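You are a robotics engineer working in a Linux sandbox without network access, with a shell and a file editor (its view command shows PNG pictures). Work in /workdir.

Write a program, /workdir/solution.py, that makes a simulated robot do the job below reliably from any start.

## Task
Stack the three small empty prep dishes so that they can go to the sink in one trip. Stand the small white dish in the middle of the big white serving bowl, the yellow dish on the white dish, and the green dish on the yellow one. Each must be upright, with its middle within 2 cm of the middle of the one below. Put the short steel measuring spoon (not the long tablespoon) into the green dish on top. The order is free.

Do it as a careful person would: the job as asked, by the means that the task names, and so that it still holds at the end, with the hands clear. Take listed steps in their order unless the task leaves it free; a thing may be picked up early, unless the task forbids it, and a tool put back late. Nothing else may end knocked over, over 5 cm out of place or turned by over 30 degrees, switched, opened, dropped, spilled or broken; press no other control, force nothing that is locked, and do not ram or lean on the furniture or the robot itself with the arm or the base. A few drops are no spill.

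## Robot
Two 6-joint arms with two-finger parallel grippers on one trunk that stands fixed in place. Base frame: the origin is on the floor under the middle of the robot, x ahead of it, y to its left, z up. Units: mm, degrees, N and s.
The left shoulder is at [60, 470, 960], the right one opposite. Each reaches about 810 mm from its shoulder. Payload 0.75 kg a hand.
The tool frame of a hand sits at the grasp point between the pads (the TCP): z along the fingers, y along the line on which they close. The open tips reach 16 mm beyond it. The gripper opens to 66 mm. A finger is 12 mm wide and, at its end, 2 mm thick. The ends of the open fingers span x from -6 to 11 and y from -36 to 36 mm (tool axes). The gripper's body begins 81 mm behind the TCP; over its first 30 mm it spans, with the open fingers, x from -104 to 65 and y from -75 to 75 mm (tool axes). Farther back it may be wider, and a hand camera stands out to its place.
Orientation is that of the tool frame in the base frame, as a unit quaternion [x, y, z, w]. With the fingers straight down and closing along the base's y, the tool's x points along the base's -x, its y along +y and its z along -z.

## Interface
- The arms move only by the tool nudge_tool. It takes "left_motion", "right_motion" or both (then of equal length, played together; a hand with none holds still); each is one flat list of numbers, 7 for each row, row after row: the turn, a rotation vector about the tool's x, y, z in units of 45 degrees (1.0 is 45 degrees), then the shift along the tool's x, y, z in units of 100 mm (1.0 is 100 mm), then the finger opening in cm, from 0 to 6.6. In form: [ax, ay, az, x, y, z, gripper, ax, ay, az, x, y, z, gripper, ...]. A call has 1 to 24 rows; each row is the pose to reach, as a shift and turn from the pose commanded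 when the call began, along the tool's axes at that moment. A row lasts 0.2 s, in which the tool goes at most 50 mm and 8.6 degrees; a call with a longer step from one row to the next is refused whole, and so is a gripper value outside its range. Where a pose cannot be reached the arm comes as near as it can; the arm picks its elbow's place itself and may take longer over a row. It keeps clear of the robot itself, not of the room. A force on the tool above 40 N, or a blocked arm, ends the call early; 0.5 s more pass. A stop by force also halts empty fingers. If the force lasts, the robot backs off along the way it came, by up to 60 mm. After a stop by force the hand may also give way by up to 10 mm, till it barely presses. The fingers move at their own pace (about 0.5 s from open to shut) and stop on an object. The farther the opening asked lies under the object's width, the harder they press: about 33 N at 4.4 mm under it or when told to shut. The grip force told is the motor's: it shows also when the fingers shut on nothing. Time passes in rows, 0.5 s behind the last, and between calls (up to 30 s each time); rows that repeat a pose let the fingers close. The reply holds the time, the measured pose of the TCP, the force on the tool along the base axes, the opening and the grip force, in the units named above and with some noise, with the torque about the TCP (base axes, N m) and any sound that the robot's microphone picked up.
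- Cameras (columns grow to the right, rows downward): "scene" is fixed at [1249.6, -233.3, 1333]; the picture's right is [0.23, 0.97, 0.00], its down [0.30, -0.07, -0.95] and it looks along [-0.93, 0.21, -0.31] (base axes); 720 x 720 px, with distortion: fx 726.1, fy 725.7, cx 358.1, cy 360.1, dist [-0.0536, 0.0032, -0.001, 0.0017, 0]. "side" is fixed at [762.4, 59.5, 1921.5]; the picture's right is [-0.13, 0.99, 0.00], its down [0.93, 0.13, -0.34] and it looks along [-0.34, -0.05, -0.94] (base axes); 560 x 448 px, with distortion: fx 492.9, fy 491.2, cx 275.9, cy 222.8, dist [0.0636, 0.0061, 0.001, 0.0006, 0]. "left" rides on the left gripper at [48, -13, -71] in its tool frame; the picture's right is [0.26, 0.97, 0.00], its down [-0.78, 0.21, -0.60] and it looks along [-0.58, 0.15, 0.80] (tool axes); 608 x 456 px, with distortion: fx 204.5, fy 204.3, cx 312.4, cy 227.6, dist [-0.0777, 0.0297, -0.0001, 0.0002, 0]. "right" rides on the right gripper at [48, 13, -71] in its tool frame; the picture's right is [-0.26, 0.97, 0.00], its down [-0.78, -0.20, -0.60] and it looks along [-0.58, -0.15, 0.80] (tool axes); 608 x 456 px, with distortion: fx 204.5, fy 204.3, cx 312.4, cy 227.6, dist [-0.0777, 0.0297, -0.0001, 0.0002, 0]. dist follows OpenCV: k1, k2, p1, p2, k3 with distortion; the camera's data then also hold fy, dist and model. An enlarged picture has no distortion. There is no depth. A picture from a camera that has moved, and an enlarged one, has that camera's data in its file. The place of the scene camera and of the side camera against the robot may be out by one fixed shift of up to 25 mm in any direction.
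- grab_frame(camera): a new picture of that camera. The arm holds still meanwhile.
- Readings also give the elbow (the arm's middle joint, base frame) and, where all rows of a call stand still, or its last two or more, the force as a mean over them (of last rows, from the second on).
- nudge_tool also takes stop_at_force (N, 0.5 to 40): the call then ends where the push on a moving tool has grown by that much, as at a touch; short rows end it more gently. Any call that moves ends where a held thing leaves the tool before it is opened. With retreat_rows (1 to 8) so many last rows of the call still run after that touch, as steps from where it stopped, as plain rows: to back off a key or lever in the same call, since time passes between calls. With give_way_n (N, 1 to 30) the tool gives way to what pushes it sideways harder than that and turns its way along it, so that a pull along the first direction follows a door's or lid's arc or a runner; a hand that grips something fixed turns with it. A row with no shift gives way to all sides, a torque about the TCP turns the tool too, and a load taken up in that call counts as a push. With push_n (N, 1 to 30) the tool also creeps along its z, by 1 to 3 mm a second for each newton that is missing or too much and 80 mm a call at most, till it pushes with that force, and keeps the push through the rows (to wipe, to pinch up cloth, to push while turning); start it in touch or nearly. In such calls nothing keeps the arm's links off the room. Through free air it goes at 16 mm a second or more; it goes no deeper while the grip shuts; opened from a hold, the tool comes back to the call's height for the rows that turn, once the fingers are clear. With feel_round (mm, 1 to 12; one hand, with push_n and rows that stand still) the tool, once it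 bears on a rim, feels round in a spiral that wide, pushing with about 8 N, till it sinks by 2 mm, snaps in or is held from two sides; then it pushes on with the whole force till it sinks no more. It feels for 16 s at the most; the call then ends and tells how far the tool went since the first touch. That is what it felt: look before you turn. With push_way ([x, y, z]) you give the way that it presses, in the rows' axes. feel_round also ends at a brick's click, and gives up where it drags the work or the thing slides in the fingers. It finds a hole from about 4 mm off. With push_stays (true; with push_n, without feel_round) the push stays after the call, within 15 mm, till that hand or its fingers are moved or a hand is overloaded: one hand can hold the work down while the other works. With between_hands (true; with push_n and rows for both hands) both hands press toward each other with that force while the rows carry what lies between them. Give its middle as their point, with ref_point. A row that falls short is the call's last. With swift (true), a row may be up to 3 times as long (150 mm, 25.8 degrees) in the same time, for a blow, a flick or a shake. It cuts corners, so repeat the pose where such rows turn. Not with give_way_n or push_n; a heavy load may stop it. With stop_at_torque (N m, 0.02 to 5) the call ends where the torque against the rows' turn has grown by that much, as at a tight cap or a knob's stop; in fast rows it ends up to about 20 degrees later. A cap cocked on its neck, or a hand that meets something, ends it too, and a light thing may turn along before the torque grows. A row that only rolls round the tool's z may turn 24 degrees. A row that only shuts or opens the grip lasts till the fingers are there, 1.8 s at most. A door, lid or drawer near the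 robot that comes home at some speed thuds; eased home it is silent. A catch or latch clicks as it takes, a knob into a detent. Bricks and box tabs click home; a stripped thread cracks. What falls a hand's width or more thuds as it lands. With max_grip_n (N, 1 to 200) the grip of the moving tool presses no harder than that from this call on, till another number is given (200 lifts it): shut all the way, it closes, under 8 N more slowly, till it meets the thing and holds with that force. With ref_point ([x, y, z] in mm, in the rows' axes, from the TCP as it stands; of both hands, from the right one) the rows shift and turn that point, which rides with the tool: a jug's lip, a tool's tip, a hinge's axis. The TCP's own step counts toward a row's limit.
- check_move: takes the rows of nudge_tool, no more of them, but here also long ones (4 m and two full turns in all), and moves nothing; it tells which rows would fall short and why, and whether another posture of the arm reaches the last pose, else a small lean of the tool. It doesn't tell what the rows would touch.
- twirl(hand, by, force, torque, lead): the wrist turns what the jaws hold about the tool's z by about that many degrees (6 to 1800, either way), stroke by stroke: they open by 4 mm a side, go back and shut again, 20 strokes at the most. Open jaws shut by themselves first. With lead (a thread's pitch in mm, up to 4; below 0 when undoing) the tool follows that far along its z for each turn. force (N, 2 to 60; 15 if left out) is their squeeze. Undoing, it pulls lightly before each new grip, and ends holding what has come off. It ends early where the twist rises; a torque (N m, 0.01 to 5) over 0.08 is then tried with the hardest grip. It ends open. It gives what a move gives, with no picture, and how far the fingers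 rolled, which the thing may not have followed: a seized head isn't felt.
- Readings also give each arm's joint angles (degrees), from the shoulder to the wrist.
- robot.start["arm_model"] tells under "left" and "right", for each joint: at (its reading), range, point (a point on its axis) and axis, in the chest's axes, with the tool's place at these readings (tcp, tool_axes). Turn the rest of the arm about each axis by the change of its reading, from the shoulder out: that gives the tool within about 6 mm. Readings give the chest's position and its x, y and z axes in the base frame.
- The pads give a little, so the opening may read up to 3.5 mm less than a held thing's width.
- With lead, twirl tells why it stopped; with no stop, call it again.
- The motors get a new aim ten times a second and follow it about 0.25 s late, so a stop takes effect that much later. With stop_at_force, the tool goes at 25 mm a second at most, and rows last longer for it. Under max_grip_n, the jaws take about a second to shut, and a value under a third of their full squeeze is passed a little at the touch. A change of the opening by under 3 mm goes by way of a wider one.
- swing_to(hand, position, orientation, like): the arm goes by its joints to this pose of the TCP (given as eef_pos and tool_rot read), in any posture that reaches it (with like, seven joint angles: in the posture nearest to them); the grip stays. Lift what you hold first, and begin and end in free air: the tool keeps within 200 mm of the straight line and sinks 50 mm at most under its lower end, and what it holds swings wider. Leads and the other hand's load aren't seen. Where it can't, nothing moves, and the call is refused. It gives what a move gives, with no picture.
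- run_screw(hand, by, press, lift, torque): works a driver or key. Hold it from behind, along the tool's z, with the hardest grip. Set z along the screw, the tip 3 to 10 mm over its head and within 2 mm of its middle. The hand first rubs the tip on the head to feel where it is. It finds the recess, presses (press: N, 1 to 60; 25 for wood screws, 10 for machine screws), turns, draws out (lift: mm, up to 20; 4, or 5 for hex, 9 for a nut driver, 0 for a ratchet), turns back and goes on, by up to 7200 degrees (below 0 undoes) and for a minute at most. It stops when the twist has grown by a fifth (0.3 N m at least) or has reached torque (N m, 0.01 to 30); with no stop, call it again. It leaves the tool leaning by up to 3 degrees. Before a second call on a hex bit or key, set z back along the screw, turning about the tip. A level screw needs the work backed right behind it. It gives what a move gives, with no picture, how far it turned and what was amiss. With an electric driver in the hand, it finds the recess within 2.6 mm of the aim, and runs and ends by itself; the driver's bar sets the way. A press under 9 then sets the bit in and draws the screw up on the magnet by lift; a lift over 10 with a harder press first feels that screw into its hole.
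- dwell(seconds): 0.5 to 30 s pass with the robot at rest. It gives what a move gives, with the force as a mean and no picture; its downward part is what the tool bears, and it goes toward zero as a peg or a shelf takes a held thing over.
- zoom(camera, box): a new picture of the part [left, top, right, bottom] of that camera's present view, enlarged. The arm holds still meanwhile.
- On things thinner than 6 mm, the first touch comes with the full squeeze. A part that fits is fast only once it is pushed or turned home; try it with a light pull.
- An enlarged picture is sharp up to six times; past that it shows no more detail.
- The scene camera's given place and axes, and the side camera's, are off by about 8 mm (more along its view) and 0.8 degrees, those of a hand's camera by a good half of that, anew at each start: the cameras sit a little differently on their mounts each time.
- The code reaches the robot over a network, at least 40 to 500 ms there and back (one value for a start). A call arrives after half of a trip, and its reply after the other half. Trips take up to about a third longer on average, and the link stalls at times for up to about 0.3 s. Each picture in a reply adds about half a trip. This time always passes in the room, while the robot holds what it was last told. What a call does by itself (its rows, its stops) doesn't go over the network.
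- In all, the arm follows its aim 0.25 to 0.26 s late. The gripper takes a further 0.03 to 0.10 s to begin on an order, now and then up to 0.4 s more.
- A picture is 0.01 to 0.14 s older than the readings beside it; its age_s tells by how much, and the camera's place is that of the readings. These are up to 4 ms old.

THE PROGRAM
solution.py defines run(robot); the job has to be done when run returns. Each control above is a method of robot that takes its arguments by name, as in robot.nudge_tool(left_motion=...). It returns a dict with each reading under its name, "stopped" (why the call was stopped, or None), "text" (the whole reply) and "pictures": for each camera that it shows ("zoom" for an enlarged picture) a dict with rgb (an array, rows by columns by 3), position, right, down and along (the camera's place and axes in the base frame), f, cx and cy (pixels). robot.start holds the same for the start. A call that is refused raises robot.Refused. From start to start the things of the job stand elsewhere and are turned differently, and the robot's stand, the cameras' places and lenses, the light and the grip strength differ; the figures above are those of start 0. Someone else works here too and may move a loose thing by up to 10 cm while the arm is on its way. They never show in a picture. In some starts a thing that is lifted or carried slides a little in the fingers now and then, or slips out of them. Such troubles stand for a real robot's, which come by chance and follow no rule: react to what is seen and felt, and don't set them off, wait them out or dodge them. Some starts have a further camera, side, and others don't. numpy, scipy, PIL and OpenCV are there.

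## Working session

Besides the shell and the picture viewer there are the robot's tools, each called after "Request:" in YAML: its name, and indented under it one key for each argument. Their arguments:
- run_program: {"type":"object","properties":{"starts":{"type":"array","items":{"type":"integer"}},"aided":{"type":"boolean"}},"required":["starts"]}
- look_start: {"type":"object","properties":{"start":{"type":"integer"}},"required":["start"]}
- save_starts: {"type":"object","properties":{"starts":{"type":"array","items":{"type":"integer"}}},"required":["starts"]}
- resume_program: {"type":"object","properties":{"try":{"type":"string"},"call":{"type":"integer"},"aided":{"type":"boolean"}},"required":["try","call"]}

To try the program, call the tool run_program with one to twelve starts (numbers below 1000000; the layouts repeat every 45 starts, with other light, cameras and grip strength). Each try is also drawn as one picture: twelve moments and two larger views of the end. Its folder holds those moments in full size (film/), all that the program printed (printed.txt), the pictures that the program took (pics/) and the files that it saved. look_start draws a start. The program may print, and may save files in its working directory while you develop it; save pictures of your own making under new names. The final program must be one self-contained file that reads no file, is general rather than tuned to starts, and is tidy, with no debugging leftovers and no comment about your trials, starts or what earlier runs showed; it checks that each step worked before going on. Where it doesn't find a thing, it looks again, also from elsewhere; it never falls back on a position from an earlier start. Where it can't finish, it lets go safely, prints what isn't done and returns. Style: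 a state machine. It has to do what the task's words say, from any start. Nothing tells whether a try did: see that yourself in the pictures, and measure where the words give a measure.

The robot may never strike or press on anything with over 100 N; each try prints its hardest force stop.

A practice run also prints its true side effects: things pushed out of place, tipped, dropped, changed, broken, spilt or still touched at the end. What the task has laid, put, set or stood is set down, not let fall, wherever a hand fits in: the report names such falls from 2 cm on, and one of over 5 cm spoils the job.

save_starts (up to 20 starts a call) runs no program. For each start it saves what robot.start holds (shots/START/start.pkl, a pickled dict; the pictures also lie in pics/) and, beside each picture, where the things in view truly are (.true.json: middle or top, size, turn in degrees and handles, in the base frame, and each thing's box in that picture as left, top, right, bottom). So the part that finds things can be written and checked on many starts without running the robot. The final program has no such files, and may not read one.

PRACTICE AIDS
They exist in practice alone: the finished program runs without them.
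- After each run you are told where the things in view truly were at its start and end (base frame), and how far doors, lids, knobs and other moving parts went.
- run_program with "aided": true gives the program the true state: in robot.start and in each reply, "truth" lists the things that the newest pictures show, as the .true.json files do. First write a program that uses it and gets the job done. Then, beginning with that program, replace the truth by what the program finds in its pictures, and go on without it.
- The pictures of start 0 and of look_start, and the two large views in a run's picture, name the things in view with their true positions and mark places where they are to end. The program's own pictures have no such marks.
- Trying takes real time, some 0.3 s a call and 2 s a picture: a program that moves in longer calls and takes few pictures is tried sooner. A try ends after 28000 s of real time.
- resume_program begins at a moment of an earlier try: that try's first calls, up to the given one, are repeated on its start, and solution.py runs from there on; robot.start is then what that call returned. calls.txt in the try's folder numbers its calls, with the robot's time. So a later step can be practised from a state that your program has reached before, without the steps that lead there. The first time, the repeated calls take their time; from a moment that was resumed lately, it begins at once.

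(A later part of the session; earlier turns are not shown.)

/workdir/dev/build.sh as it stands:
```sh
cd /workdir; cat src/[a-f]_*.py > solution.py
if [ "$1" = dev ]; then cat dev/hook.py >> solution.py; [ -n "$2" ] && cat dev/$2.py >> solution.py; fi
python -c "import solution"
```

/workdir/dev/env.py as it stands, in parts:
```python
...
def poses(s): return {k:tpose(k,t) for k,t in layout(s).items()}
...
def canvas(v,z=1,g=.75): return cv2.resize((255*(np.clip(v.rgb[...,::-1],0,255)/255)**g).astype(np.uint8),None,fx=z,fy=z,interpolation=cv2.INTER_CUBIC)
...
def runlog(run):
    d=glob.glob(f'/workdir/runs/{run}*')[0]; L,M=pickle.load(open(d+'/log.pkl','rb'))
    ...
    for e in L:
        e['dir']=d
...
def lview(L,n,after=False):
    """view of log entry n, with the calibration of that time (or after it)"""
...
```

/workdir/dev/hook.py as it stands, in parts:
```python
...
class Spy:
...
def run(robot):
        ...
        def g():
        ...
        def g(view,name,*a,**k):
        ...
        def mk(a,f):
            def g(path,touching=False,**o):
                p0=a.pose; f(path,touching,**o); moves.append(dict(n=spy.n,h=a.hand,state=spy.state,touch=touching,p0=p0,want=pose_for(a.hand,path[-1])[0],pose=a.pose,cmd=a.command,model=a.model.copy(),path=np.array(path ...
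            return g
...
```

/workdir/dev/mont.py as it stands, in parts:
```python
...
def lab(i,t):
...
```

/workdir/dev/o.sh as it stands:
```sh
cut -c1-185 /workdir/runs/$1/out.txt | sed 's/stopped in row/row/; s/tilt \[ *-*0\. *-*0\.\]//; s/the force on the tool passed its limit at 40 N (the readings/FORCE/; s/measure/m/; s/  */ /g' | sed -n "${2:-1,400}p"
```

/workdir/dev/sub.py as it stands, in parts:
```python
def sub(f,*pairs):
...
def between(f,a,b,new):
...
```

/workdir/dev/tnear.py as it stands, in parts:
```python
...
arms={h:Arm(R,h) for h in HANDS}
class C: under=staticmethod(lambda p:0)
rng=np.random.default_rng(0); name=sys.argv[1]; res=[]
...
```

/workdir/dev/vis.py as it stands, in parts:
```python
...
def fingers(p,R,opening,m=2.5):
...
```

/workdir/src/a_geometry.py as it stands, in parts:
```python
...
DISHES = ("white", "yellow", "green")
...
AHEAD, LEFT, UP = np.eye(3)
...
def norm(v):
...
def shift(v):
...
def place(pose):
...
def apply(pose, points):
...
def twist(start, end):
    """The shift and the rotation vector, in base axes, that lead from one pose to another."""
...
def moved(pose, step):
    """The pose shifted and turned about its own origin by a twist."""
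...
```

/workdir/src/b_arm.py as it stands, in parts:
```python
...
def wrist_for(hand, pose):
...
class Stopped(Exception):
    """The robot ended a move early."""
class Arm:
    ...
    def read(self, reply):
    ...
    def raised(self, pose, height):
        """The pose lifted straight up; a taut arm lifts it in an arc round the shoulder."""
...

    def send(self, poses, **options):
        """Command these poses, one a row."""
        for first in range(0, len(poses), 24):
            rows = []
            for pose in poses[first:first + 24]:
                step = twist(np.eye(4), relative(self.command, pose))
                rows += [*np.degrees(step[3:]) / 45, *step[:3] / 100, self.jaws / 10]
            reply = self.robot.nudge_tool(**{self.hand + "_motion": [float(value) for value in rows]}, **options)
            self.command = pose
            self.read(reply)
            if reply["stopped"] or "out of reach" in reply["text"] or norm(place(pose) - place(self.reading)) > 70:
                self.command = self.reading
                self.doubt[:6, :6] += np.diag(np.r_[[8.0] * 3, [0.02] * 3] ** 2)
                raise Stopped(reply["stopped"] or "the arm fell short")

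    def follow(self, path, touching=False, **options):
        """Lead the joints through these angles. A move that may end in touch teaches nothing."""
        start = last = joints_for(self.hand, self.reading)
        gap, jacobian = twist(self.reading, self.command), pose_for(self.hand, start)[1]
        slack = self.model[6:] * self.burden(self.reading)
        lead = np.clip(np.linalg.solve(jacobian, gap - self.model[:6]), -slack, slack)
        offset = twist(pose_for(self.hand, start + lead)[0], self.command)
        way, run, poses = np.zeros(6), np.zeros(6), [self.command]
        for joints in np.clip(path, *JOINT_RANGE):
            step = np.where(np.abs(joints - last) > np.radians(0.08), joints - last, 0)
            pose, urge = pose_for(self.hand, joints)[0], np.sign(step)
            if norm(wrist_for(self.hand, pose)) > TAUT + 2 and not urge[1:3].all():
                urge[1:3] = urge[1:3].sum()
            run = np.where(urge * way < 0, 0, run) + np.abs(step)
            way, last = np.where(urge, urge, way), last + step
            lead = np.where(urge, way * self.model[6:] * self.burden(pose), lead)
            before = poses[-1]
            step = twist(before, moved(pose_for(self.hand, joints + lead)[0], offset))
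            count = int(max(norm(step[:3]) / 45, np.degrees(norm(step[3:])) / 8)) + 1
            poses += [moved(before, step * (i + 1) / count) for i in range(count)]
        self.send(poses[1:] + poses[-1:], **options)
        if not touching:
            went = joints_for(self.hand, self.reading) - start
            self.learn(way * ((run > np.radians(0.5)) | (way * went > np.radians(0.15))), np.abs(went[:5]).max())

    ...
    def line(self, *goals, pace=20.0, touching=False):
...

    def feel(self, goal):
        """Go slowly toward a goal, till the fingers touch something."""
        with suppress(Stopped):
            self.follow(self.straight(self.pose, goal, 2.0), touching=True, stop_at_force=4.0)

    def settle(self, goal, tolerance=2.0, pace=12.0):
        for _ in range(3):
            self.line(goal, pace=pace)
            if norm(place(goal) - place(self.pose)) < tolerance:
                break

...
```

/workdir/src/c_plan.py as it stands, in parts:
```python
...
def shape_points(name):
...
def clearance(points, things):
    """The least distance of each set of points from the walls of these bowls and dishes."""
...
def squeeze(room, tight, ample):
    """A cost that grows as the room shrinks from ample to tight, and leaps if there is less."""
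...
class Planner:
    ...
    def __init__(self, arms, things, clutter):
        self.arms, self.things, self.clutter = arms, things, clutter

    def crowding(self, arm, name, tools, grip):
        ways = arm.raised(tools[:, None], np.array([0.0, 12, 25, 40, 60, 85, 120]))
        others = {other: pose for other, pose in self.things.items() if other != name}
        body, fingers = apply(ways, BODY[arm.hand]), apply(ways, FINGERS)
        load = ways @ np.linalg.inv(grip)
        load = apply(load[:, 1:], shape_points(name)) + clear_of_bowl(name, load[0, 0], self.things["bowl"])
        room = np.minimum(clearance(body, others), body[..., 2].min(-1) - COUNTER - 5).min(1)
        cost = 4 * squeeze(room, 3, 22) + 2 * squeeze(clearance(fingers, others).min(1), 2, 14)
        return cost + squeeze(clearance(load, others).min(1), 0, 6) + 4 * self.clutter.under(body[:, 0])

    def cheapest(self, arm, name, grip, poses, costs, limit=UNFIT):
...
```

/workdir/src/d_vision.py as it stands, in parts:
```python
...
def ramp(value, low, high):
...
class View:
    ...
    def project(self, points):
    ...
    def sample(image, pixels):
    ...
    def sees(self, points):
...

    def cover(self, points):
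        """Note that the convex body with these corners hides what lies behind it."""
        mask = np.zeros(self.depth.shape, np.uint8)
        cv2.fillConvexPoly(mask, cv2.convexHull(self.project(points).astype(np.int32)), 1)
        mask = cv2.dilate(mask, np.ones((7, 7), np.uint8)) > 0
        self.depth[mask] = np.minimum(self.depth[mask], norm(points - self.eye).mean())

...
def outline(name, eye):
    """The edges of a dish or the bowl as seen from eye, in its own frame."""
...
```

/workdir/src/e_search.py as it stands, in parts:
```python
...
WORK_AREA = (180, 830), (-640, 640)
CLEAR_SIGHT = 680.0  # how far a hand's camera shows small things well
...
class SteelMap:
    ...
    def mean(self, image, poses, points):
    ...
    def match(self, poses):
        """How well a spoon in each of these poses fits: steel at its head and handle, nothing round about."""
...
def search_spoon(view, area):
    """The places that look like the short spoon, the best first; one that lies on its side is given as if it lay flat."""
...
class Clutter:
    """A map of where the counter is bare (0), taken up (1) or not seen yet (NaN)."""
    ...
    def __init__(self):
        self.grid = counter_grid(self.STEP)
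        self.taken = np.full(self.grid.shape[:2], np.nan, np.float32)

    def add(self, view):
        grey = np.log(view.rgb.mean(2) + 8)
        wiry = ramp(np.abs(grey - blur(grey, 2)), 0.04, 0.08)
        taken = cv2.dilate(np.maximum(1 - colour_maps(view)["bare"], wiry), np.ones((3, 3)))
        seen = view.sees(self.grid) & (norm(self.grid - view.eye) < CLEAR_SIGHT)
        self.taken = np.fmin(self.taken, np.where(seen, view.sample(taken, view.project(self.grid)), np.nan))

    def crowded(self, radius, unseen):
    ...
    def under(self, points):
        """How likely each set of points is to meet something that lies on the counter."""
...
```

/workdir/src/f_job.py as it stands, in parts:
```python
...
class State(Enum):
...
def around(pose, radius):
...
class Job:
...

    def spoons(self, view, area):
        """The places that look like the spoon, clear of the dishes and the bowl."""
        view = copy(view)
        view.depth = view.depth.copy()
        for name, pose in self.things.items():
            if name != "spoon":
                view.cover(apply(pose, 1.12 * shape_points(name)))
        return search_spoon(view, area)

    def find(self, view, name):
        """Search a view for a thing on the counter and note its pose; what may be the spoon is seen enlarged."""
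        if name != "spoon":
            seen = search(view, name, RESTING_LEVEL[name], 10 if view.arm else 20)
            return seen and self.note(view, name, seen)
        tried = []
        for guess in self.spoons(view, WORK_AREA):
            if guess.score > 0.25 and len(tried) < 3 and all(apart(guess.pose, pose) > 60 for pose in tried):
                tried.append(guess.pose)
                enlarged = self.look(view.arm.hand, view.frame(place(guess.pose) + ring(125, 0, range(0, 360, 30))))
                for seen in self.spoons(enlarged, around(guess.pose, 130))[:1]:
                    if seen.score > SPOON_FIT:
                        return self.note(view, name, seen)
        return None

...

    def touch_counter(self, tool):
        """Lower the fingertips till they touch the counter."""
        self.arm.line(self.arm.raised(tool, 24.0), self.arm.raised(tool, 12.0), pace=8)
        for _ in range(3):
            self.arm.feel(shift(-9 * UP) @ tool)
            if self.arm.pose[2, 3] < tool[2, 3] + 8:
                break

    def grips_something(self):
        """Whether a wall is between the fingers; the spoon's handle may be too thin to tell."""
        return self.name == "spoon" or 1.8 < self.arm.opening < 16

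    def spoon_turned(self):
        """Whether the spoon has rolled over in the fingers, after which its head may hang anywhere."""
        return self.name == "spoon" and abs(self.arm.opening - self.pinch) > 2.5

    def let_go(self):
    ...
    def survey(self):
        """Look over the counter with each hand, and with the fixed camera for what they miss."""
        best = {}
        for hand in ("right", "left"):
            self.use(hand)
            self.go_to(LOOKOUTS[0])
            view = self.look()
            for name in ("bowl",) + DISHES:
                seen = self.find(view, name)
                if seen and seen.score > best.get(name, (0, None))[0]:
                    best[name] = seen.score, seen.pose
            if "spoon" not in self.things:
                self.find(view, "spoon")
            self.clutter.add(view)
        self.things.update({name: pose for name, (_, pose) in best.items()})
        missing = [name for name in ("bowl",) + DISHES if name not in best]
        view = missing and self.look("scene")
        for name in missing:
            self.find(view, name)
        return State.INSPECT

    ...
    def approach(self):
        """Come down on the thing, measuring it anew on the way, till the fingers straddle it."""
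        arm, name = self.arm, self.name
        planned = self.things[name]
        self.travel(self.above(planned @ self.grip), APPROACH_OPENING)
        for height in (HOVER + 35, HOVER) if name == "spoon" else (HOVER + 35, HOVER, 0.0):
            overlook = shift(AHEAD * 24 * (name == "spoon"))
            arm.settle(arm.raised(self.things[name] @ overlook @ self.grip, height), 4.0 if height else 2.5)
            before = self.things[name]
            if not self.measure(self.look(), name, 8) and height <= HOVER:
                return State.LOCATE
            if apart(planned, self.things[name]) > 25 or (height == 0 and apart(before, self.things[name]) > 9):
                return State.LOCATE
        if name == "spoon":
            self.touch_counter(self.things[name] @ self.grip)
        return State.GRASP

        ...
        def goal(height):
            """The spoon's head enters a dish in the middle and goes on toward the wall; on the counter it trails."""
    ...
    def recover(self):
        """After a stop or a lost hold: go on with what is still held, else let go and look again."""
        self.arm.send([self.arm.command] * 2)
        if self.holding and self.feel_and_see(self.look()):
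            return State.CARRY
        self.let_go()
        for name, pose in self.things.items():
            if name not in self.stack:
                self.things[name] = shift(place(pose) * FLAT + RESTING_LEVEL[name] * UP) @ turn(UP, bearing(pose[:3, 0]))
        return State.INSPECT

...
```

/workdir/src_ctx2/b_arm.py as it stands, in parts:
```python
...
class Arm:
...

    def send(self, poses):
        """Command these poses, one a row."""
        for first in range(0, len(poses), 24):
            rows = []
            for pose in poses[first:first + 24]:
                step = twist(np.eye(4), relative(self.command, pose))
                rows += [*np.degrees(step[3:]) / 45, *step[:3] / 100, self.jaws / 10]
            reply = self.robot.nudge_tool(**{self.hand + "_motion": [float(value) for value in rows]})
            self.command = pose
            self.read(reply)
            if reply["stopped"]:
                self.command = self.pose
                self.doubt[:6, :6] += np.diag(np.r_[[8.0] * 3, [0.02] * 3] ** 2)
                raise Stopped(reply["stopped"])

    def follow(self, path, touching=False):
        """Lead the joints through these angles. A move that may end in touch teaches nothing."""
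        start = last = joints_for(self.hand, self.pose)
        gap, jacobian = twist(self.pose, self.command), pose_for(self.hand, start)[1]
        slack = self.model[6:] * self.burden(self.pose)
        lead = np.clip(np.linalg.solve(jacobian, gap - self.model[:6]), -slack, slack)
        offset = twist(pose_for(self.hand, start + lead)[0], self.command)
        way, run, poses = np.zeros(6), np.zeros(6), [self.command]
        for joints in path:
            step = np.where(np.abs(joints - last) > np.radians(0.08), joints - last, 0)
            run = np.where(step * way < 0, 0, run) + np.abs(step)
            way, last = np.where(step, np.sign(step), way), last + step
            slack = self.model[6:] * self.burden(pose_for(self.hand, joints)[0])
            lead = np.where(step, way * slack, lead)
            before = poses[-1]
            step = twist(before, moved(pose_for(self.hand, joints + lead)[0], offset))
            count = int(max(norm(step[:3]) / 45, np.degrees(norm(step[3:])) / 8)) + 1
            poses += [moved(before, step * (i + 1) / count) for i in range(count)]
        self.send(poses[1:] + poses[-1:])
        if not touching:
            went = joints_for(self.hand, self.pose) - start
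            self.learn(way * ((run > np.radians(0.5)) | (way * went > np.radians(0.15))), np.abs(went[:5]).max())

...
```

```bash
cd /workdir; export OMP_NUM_THREADS=1; cat > /tmp/t.py <<'E'
exec(open('/workdir/dev/env.py').read())
L,M=runlog('016_start112')
ns=[e['n'] for e in L if e['call']=='grab_frame' and 83<e['n']<118]; print(ns)
ims=[lab(canvas(lview(L,n)),str(n)) if False else canvas(lview(L,n)) for n in (84,88,90,ns[-2])]
cv2.imwrite('/tmp/a.png',np.vstack([np.hstack(ims[:2]),np.hstack(ims[2:])]))
E
python /tmp/t.py; sh dev/o.sh 016_start112 | sed -n '70,82p' | cut -c1-150
```

```text
[84, 88, 90, 103, 105, 109, 111, 115]
103 t214 INSPECT yellow left -> LOCATE open 66.1 [634.0, 251.0, 933.0] tilt 0
105 refind yellow q0.85 s0.77 err [-4.2 0.5 0.2] [-9.5 1.7 2.4]
105 t219 LOCATE yellow left -> PLAN open 66.1 [634.0, 251.0, 933.0] tilt 0
105 t219 PLAN yellow left -> APPROACH open 66.1 [634.0, 251.0, 933.0] tilt 0 tilt 37 tip [ 6.8 42. -18. ] stop None
109 m yellow q0.81 s0.69 err [-2.6 -0.8 -0.4] [-8.8 1.8 2.4]
111 m yellow q0.81 s0.72 err [-3.9 -1.4 -0.2] [-8.8 1.6 2.4]
115 m yellow q0.82 s0.70 err [-3.4 -1.4 -0.6] [-8.2 1.6 2.6]
115 t233 APPROACH yellow left -> GRASP open 29.6 [634.0, 251.0, 933.0] tilt 0
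118 held True open 5.2 tip [ 7.1 40.6 -25.1] tilt 31 err [-4.4 -1. 0.2] [-2.7 1.7] 3
118 t238 GRASP yellow left -> CARRY open 5.2 [630.0, 260.0, 948.0] tilt 3
121 held True open 5.2 tip [ 6.9 40.8 -24.8] tilt 31 err [-6.8 -6.5 -0. ] [-0.1 -0.9] 2
121 refind bowl q0.73 s0.52 err [-5.8 -7. -0.6] [-7.5 1.9 2.1]
121 t245 CARRY yellow left -> SET_DOWN open 5.2 [469.0, 35.0, 1049.0] tilt 2
```

View /tmp/a.png

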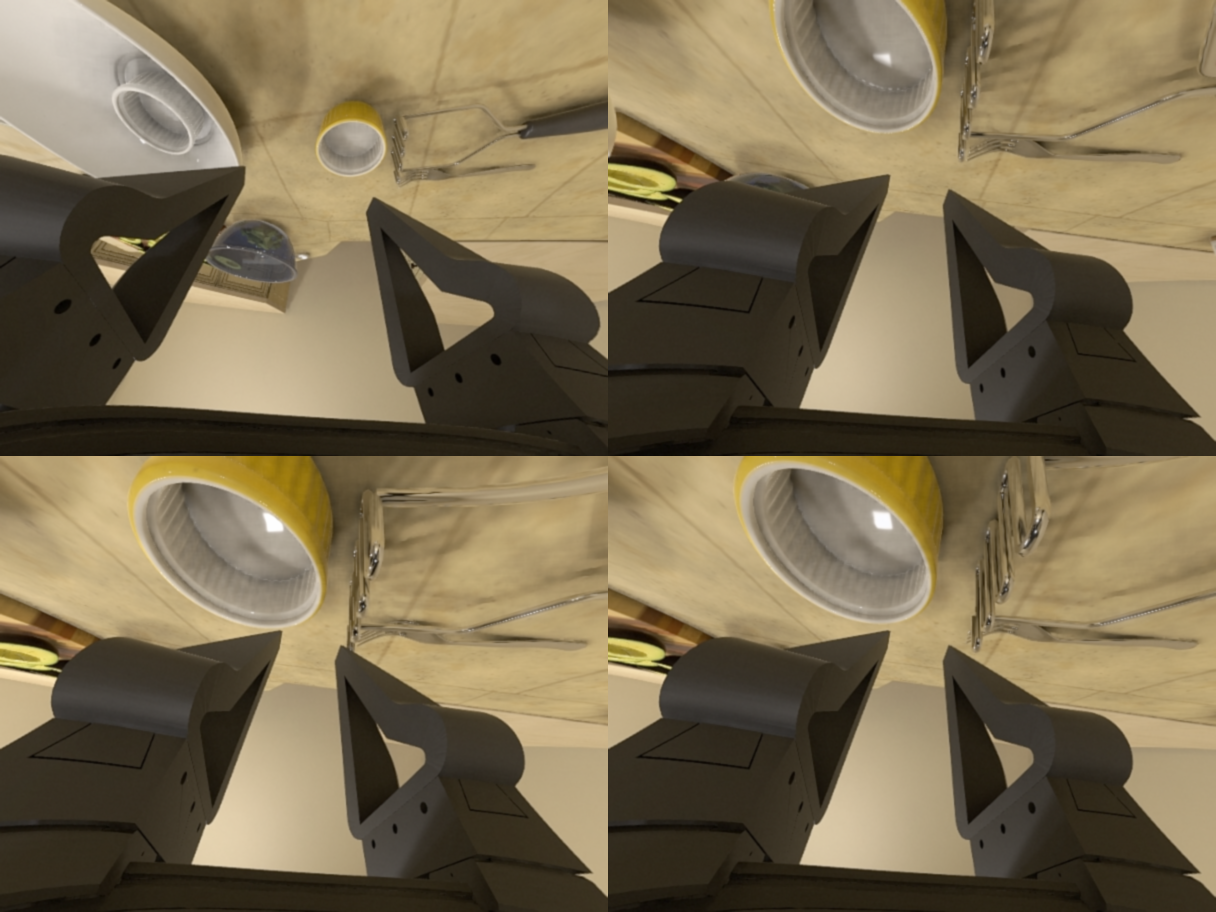

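```bash
cd /workdir; export OMP_NUM_THREADS=1; cat > /tmp/t.py <<'E'
exec(open('/workdir/dev/env.py').read())
rows=[]
for d in sorted(glob.glob('/workdir/runs/01[3-6]*')):
    L,M=pickle.load(open(d+'/log.pkl','rb')); k=0; prev=None
    for m in M:
        if m['state'] not in('APPROACH','PULL_BOWL') or m['touch']: prev=None; continue
        e=L[m['n']-1]; w=moved(m['want'],e['mis'][m['h']]); err=place(m['pose'])-place(w)
        k=k+1 if prev is not None and norm(place(w)-place(prev))<1 and m['n']-pn==1 else 0
        rows.append((k,norm(err),err[2],norm(place(m['pose'])-place(m['p0'])),w[2,3]<985 and m['p0'][2,3]-w[2,3]>20 and m['p0'][2,3]-w[2,3]<55 and e['name']!='spoon')); prev=w; pn=m['n']
        if k>0 and norm(err)>5: print(os.path.basename(d),m['n'],k,err,'moved %.1f'%rows[-1][3],'wrist %.0f'%norm(wrist_for(m['h'],m['want'])))
rows=np.array(rows)
for k in range(3): print(k,(rows[:,0]==k).sum(),np.percentile(rows[rows[:,0]==k,1],[50,90,99,100]))
f=rows[(rows[:,0]==0)&(rows[:,4]>0)]; print(len(f),np.sort(f[:,2]))
E
python /tmp/t.py
```

```text
013_start112 117 1 [  2.8  -2.8 -14.7] moved 7.1 wrist 570
013_start112 118 2 [ 0.9 -1.2 -7.4] moved 7.7 wrist 570
015_start112 17 1 [-0.5  0.  -5.7] moved 1.5 wrist 576
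015_start112 18 2 [  1.1  -0.7 -12.6] moved 7.1 wrist 576
015_start112 128 1 [ 2.6 -1.5 -8.5] moved 1.6 wrist 559
015_start112 129 2 [  2.2  -1.8 -10.5] moved 2.1 wrist 559
016_start100 73 1 [ 1.2 -2.7  9.1] moved 21.7 wrist 589
016_start112 92 1 [ 2.  -4.7 20.1] moved 0.5 wrist 506
016_start112 113 1 [ 2.1 -3.5  4.9] moved 4.5 wrist 505
016_start116 15 1 [ 4.  -1.5  7.6] moved 13.4 wrist 562
016_start122 18 1 [0.9 1.  5.7] moved 12.3 wrist 586
016_start122 23 2 [ 1.2  0.7 -5. ] moved 7.2 wrist 587
016_start122 83 2 [ 1.3 -0.2 -5.3] moved 1.5 wrist 577
016_start97 18 1 [ 0.3  1.5 -8. ] moved 2.8 wrist 577
016_start97 101 1 [-1.8  0.8 -4.8] moved 2.6 wrist 555
016_start97 106 2 [ 1.  -2.5 -8.2] moved 4.5 wrist 558
0 384 [ 1.8  5.4 13.8 21.2]
1 35 [ 4.   8.9 18.8 20.7]
2 23 [ 3.4  8.4 12.2 12.6]
62 [-2.4 -2.3 -2.3 -1.7 -1.3 -1.2 -1.1 -1.  -1.  -0.9 -0.7 -0.7 -0.6 -0.6 -0.6 -0.5 -0.4 -0.4 -0.4 -0.4 -0.4 -0.4 -0.3 -0.3 -0.2 -0.1 -0.1 -0.   0.   0.   0.1  0.2  0.2  0.3  0.3  0.3  0.4  0.4  0.5  0.5  0.6  0.7  0.7
  0.7  0.7  0.8  0.9  0.9  0.9  1.1  1.1  1.2  1.2  1.2  1.5  1.6  1.7  1.8  2.   4.7  9.3 20.6]
```

```bash
cd /workdir; cat > /tmp/t.py <<'E'
import pickle,glob,re,collections
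C=collections.Counter()
for f in glob.glob('/workdir/runs/*/log.pkl'):
    try: x=pickle.load(open(f,'rb'))
    except Exception: continue
    L=x[0] if isinstance(x,tuple) else x
    for e in L:
        r=e.get('r',{}) if isinstance(e,dict) else {}
        for l in r.get('text','').split('\n'):
            if not re.match(r'^(time_s|left_|right_|chest|picture|truth)',l): C[(re.sub(r'[-\d.]+','#',l)[:260],bool(r.get('stopped')))]+=1
for k,v in C.most_common(22): print(v,k)
E
python /tmp/t.py
```

```text
2055 ("right joints allow a turn about the tool's z of: [#, #]", False)
1559 ("left joints allow a turn about the tool's z of: [#, #]", False)
1276 ('taken', False)
737 ('stops so far: #, the hardest at # N', False)
210 ('# times; it has an f, cx and cy of its own', False)
112 ('', False)
93 ('stops so far: #, the hardest at # N', True)
83 ("left joints allow a turn about the tool's z of: [#, #]", True)
76 ('stopped in row # (left hand): the force on the tool passed its limit at # N (the readings are from after the stop); the commanded pose is now the measured one', True)
46 ("right joints allow a turn about the tool's z of: [#, #]", True)
31 ("stopped in row # (right hand): the force on the tool changed by as much as was asked; the commanded pose now lies on the row's line, as far along as the tool got", True)
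19 ('right hand out of reach, approached as far as the arm can: row # (row #: joint # at its end (# is at the shoulder); short by # mm and # degrees)', False)
11 ('stopped in row # (right hand): the force on the tool passed its limit at # N (the readings are from after the stop); the commanded pose is now the measured one', True)
7 ('stopped in row # (left hand): the held thing left the tool; the commanded pose is now the measured one', True)
4 ('stopped in row # (right hand): the held thing left the tool; the commanded pose is now the measured one', True)
2 ('left hand out of reach, approached as far as the arm can: row # (row #: joint # at its end (# is at the shoulder); short by # mm and # degrees)', False)
2 ('right hand out of reach, approached as far as the arm can: row # (row #: the arm is stretched; short by # mm and # degrees)', False)
1 ('heard: thud, thud', False)
```

```bash
cd /workdir; export OMP_NUM_THREADS=1; cat > /tmp/e.py <<'E'
exec(open('/workdir/dev/sub.py').read())
sub('src/b_arm.py',
'''            if reply["stopped"] or "out of reach" in reply["text"] or norm(place(pose) - place(self.reading)) > 70:
                self.command = self.reading
                self.doubt[:6, :6] += np.diag(np.r_[[8.0] * 3, [0.02] * 3] ** 2)
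                raise Stopped(reply["stopped"] or "the arm fell short")
''','''            if reply["stopped"] or "out of reach" in reply["text"]:
                self.command = self.reading
                self.doubt[:6, :6] += np.diag(np.r_[[8.0] * 3, [0.02] * 3] ** 2)
                raise Stopped(reply["stopped"] or "out of reach")

    def relax(self):
        """Command the pose that the arm has got to, so that it presses on nothing."""
        self.send([moved(self.command, twist(self.command, self.reading) * share) for share in np.linspace(0.2, 1, 5)])
''',
'''        for _ in range(3):
            self.line(goal, pace=pace)
            if norm(place(goal) - place(self.pose)) < tolerance:
                break
''','''        for _ in range(3):
            if norm(place(goal) - place(self.pose)) > tolerance:
                self.line(goal, pace=pace)

    def descend(self, goal):
        """Come down to a goal; False if the hand lands on something before it."""
        self.line(goal, pace=10, touching=True)
        if self.pose[2, 3] > goal[2, 3] + 7:
            self.relax()
            return False
        self.settle(goal, 2.5)
        return True
''',
'def send(self, poses, **options):','def send(self, poses):',
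'for value in rows]}, **options)','for value in rows]})',
'def follow(self, path, touching=False, **options):','def follow(self, path, touching=False):',
'self.send(poses[1:] + poses[-1:], **options)','self.send(poses[1:] + poses[-1:])')
between('src/b_arm.py','    def feel(self, goal):','    def settle(self','')
between('src/f_job.py','    def touch_counter(self, tool):','    def grips_something','''    def touch_counter(self, tool):
        """Lower the fingertips step by step, till the counter holds them back."""
        arm = self.arm
        arm.line(arm.raised(tool, 24.0), arm.raised(tool, 8.0), pace=8)
        while (height := arm.pose[2, 3] - tool[2, 3]) > -9:
            arm.line(shift(-5 * UP) @ arm.pose, pace=2.5, touching=True)
            if arm.pose[2, 3] - tool[2, 3] > height - 2:
                break

''')
between('src/f_job.py','    def spoons(self, view, area):','    def find(self','''    def beside_dishes(self, view):
        """The view without the parts that the dishes and the bowl take up."""
        view = copy(view)
        view.depth = view.depth.copy()
        for name, pose in self.things.items():
            if name != "spoon":
                view.cover(apply(pose, 1.12 * shape_points(name)))
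        return view

''')
sub('src/f_job.py',
'self.spoons(view, WORK_AREA)','search_spoon(self.beside_dishes(view), WORK_AREA)',
'self.spoons(enlarged, around(guess.pose, 130))','search_spoon(self.beside_dishes(enlarged), around(guess.pose, 130))',
'self.clutter.add(view)','self.clutter.add(self.beside_dishes(view))',
'self.arm.send([self.arm.command] * 2)','self.arm.relax()',
'''            arm.settle(arm.raised(self.things[name] @ overlook @ self.grip, height), 4.0 if height else 2.5)
''','''            tool = self.things[name] @ overlook @ self.grip
            if height:
                arm.settle(arm.raised(tool, height), 4.0)
            elif not arm.descend(tool):
                self.planner.shunned.append(place(tool))
                return State.LOCATE
''')
sub('src/c_plan.py',
'''        self.arms, self.things, self.clutter = arms, things, clutter
''','''        self.arms, self.things, self.clutter = arms, things, clutter
        self.shunned = []  # places where the fingers have met something unseen
''',
'''        return cost + squeeze(clearance(load, others).min(1), 0, 6) + 4 * self.clutter.under(body[:, 0])
''','''        cost += squeeze(clearance(load, others).min(1), 0, 6) + 4 * self.clutter.under(body[:, 0])
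        if name in DISHES:
            cost += 6 * ramp(self.clutter.under(fingers[:, 0]), 0.3, 0.8)
        return cost + 12 * sum(norm(place(tools) - spot) < 35 for spot in self.shunned)
''')
sub('dev/hook.py','''            def g(path,touching=False,**o):
                p0=a.pose; f(path,touching,**o);''','''            def g(path,touching=False):
                p0=a.pose; f(path,touching);''')
sub('dev/tplan.py','lambda p:0','lambda p:np.zeros(len(p))')
sub('dev/tnear.py','lambda p:0','lambda p:np.zeros(len(p))')
E
python /tmp/e.py; sh dev/build.sh dev
cat > /tmp/t.py <<'E'
exec(open('/workdir/dev/env.py').read())
ims=[]
for run,last in (('016_start112',84),('016_start97',70),('016_start122',60)):
    L,M=runlog(run); C=Clutter()
    for e in L[:last]:
        if e['call']=='grab_frame' and e['state'] in('SURVEY','INSPECT','LOCATE') and e['kw']['camera']!='scene':
            v=lview(L,e['n'],True); T=L[e['n']]['things']
            for k,P in T.items():
                if k!='spoon': v.cover(apply(P,1.12*shape_points(k)))
            C.add(v)
    im=cv2.resize((255*np.nan_to_num(C.taken,nan=.3)).astype(np.uint8),None,fx=3,fy=3,interpolation=cv2.INTER_NEAREST); im=cv2.cvtColor(im,cv2.COLOR_GRAY2BGR)
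    for k,P in T.items(): cv2.circle(im,tuple(((place(P)-C.grid[0,0])[1::-1]*3/5).astype(int)),int(.6*{'bowl':125}.get(k,44)),(0,0,255))
    ims.append(im)
cv2.imwrite('/tmp/a.png',np.vstack(ims))
E
python /tmp/t.py
```

```text
(no output)
```

View /tmp/a.png

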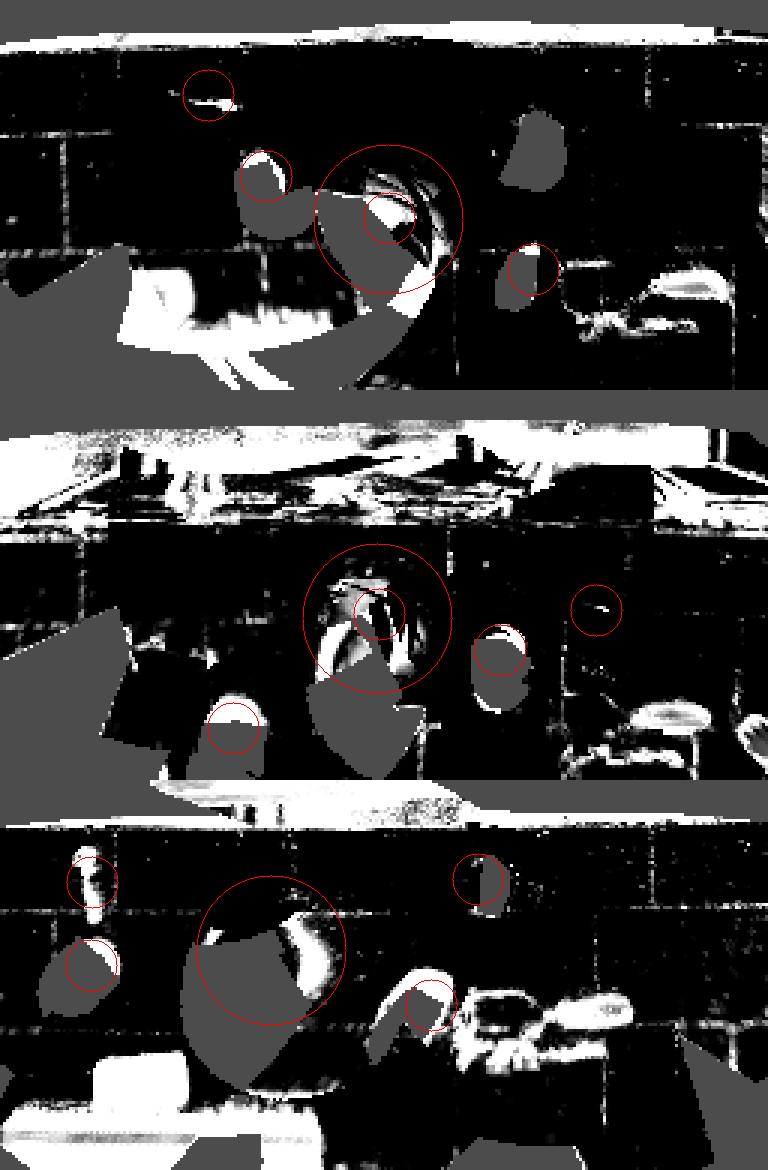

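```bash
cd /workdir; export OMP_NUM_THREADS=1; cat > /tmp/e.py <<'E'
exec(open('/workdir/dev/sub.py').read())
sub('src/e_search.py',
'''        self.taken = np.full(self.grid.shape[:2], np.nan, np.float32)

    def add(self, view):
''','''        self.taken = np.full(self.grid.shape[:2], np.nan, np.float32)
        self.seen_from = np.full(self.grid.shape[:2], CLEAR_SIGHT)

    def add(self, view):
        """Take over what this view shows, unless it has been seen from much nearer."""
''',
'''        seen = view.sees(self.grid) & (norm(self.grid - view.eye) < CLEAR_SIGHT)
        self.taken = np.fmin(self.taken, np.where(seen, view.sample(taken, view.project(self.grid)), np.nan))
''','''        distance = norm(self.grid - view.eye)
        seen = view.sees(self.grid) & (distance < np.minimum(1.2 * self.seen_from, CLEAR_SIGHT))
        self.taken[seen], self.seen_from[seen] = view.sample(taken, view.project(self.grid))[seen], distance[seen]
''')
sub('src/d_vision.py','''    def cover(self, points):
        """Note that the convex body with these corners hides what lies behind it."""''','''    def cover(self, points, wholly=False):
        """Note that the convex body with these corners hides what lies behind it, or all within its outline."""''',
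'norm(points - self.eye).mean())','0 if wholly else norm(points - self.eye).mean())')
sub('src/f_job.py','view.cover(apply(pose, 1.12 * shape_points(name)))','view.cover(apply(pose, 1.08 * shape_points(name)), wholly=True)')
E
python /tmp/e.py; sh dev/build.sh dev; sed -i 's/v.cover(apply(P,1.12\*shape_points(k)))/v.cover(apply(P,1.08*shape_points(k)),True)/' /tmp/t.py; python /tmp/t.py
```

```text
(no output)
```

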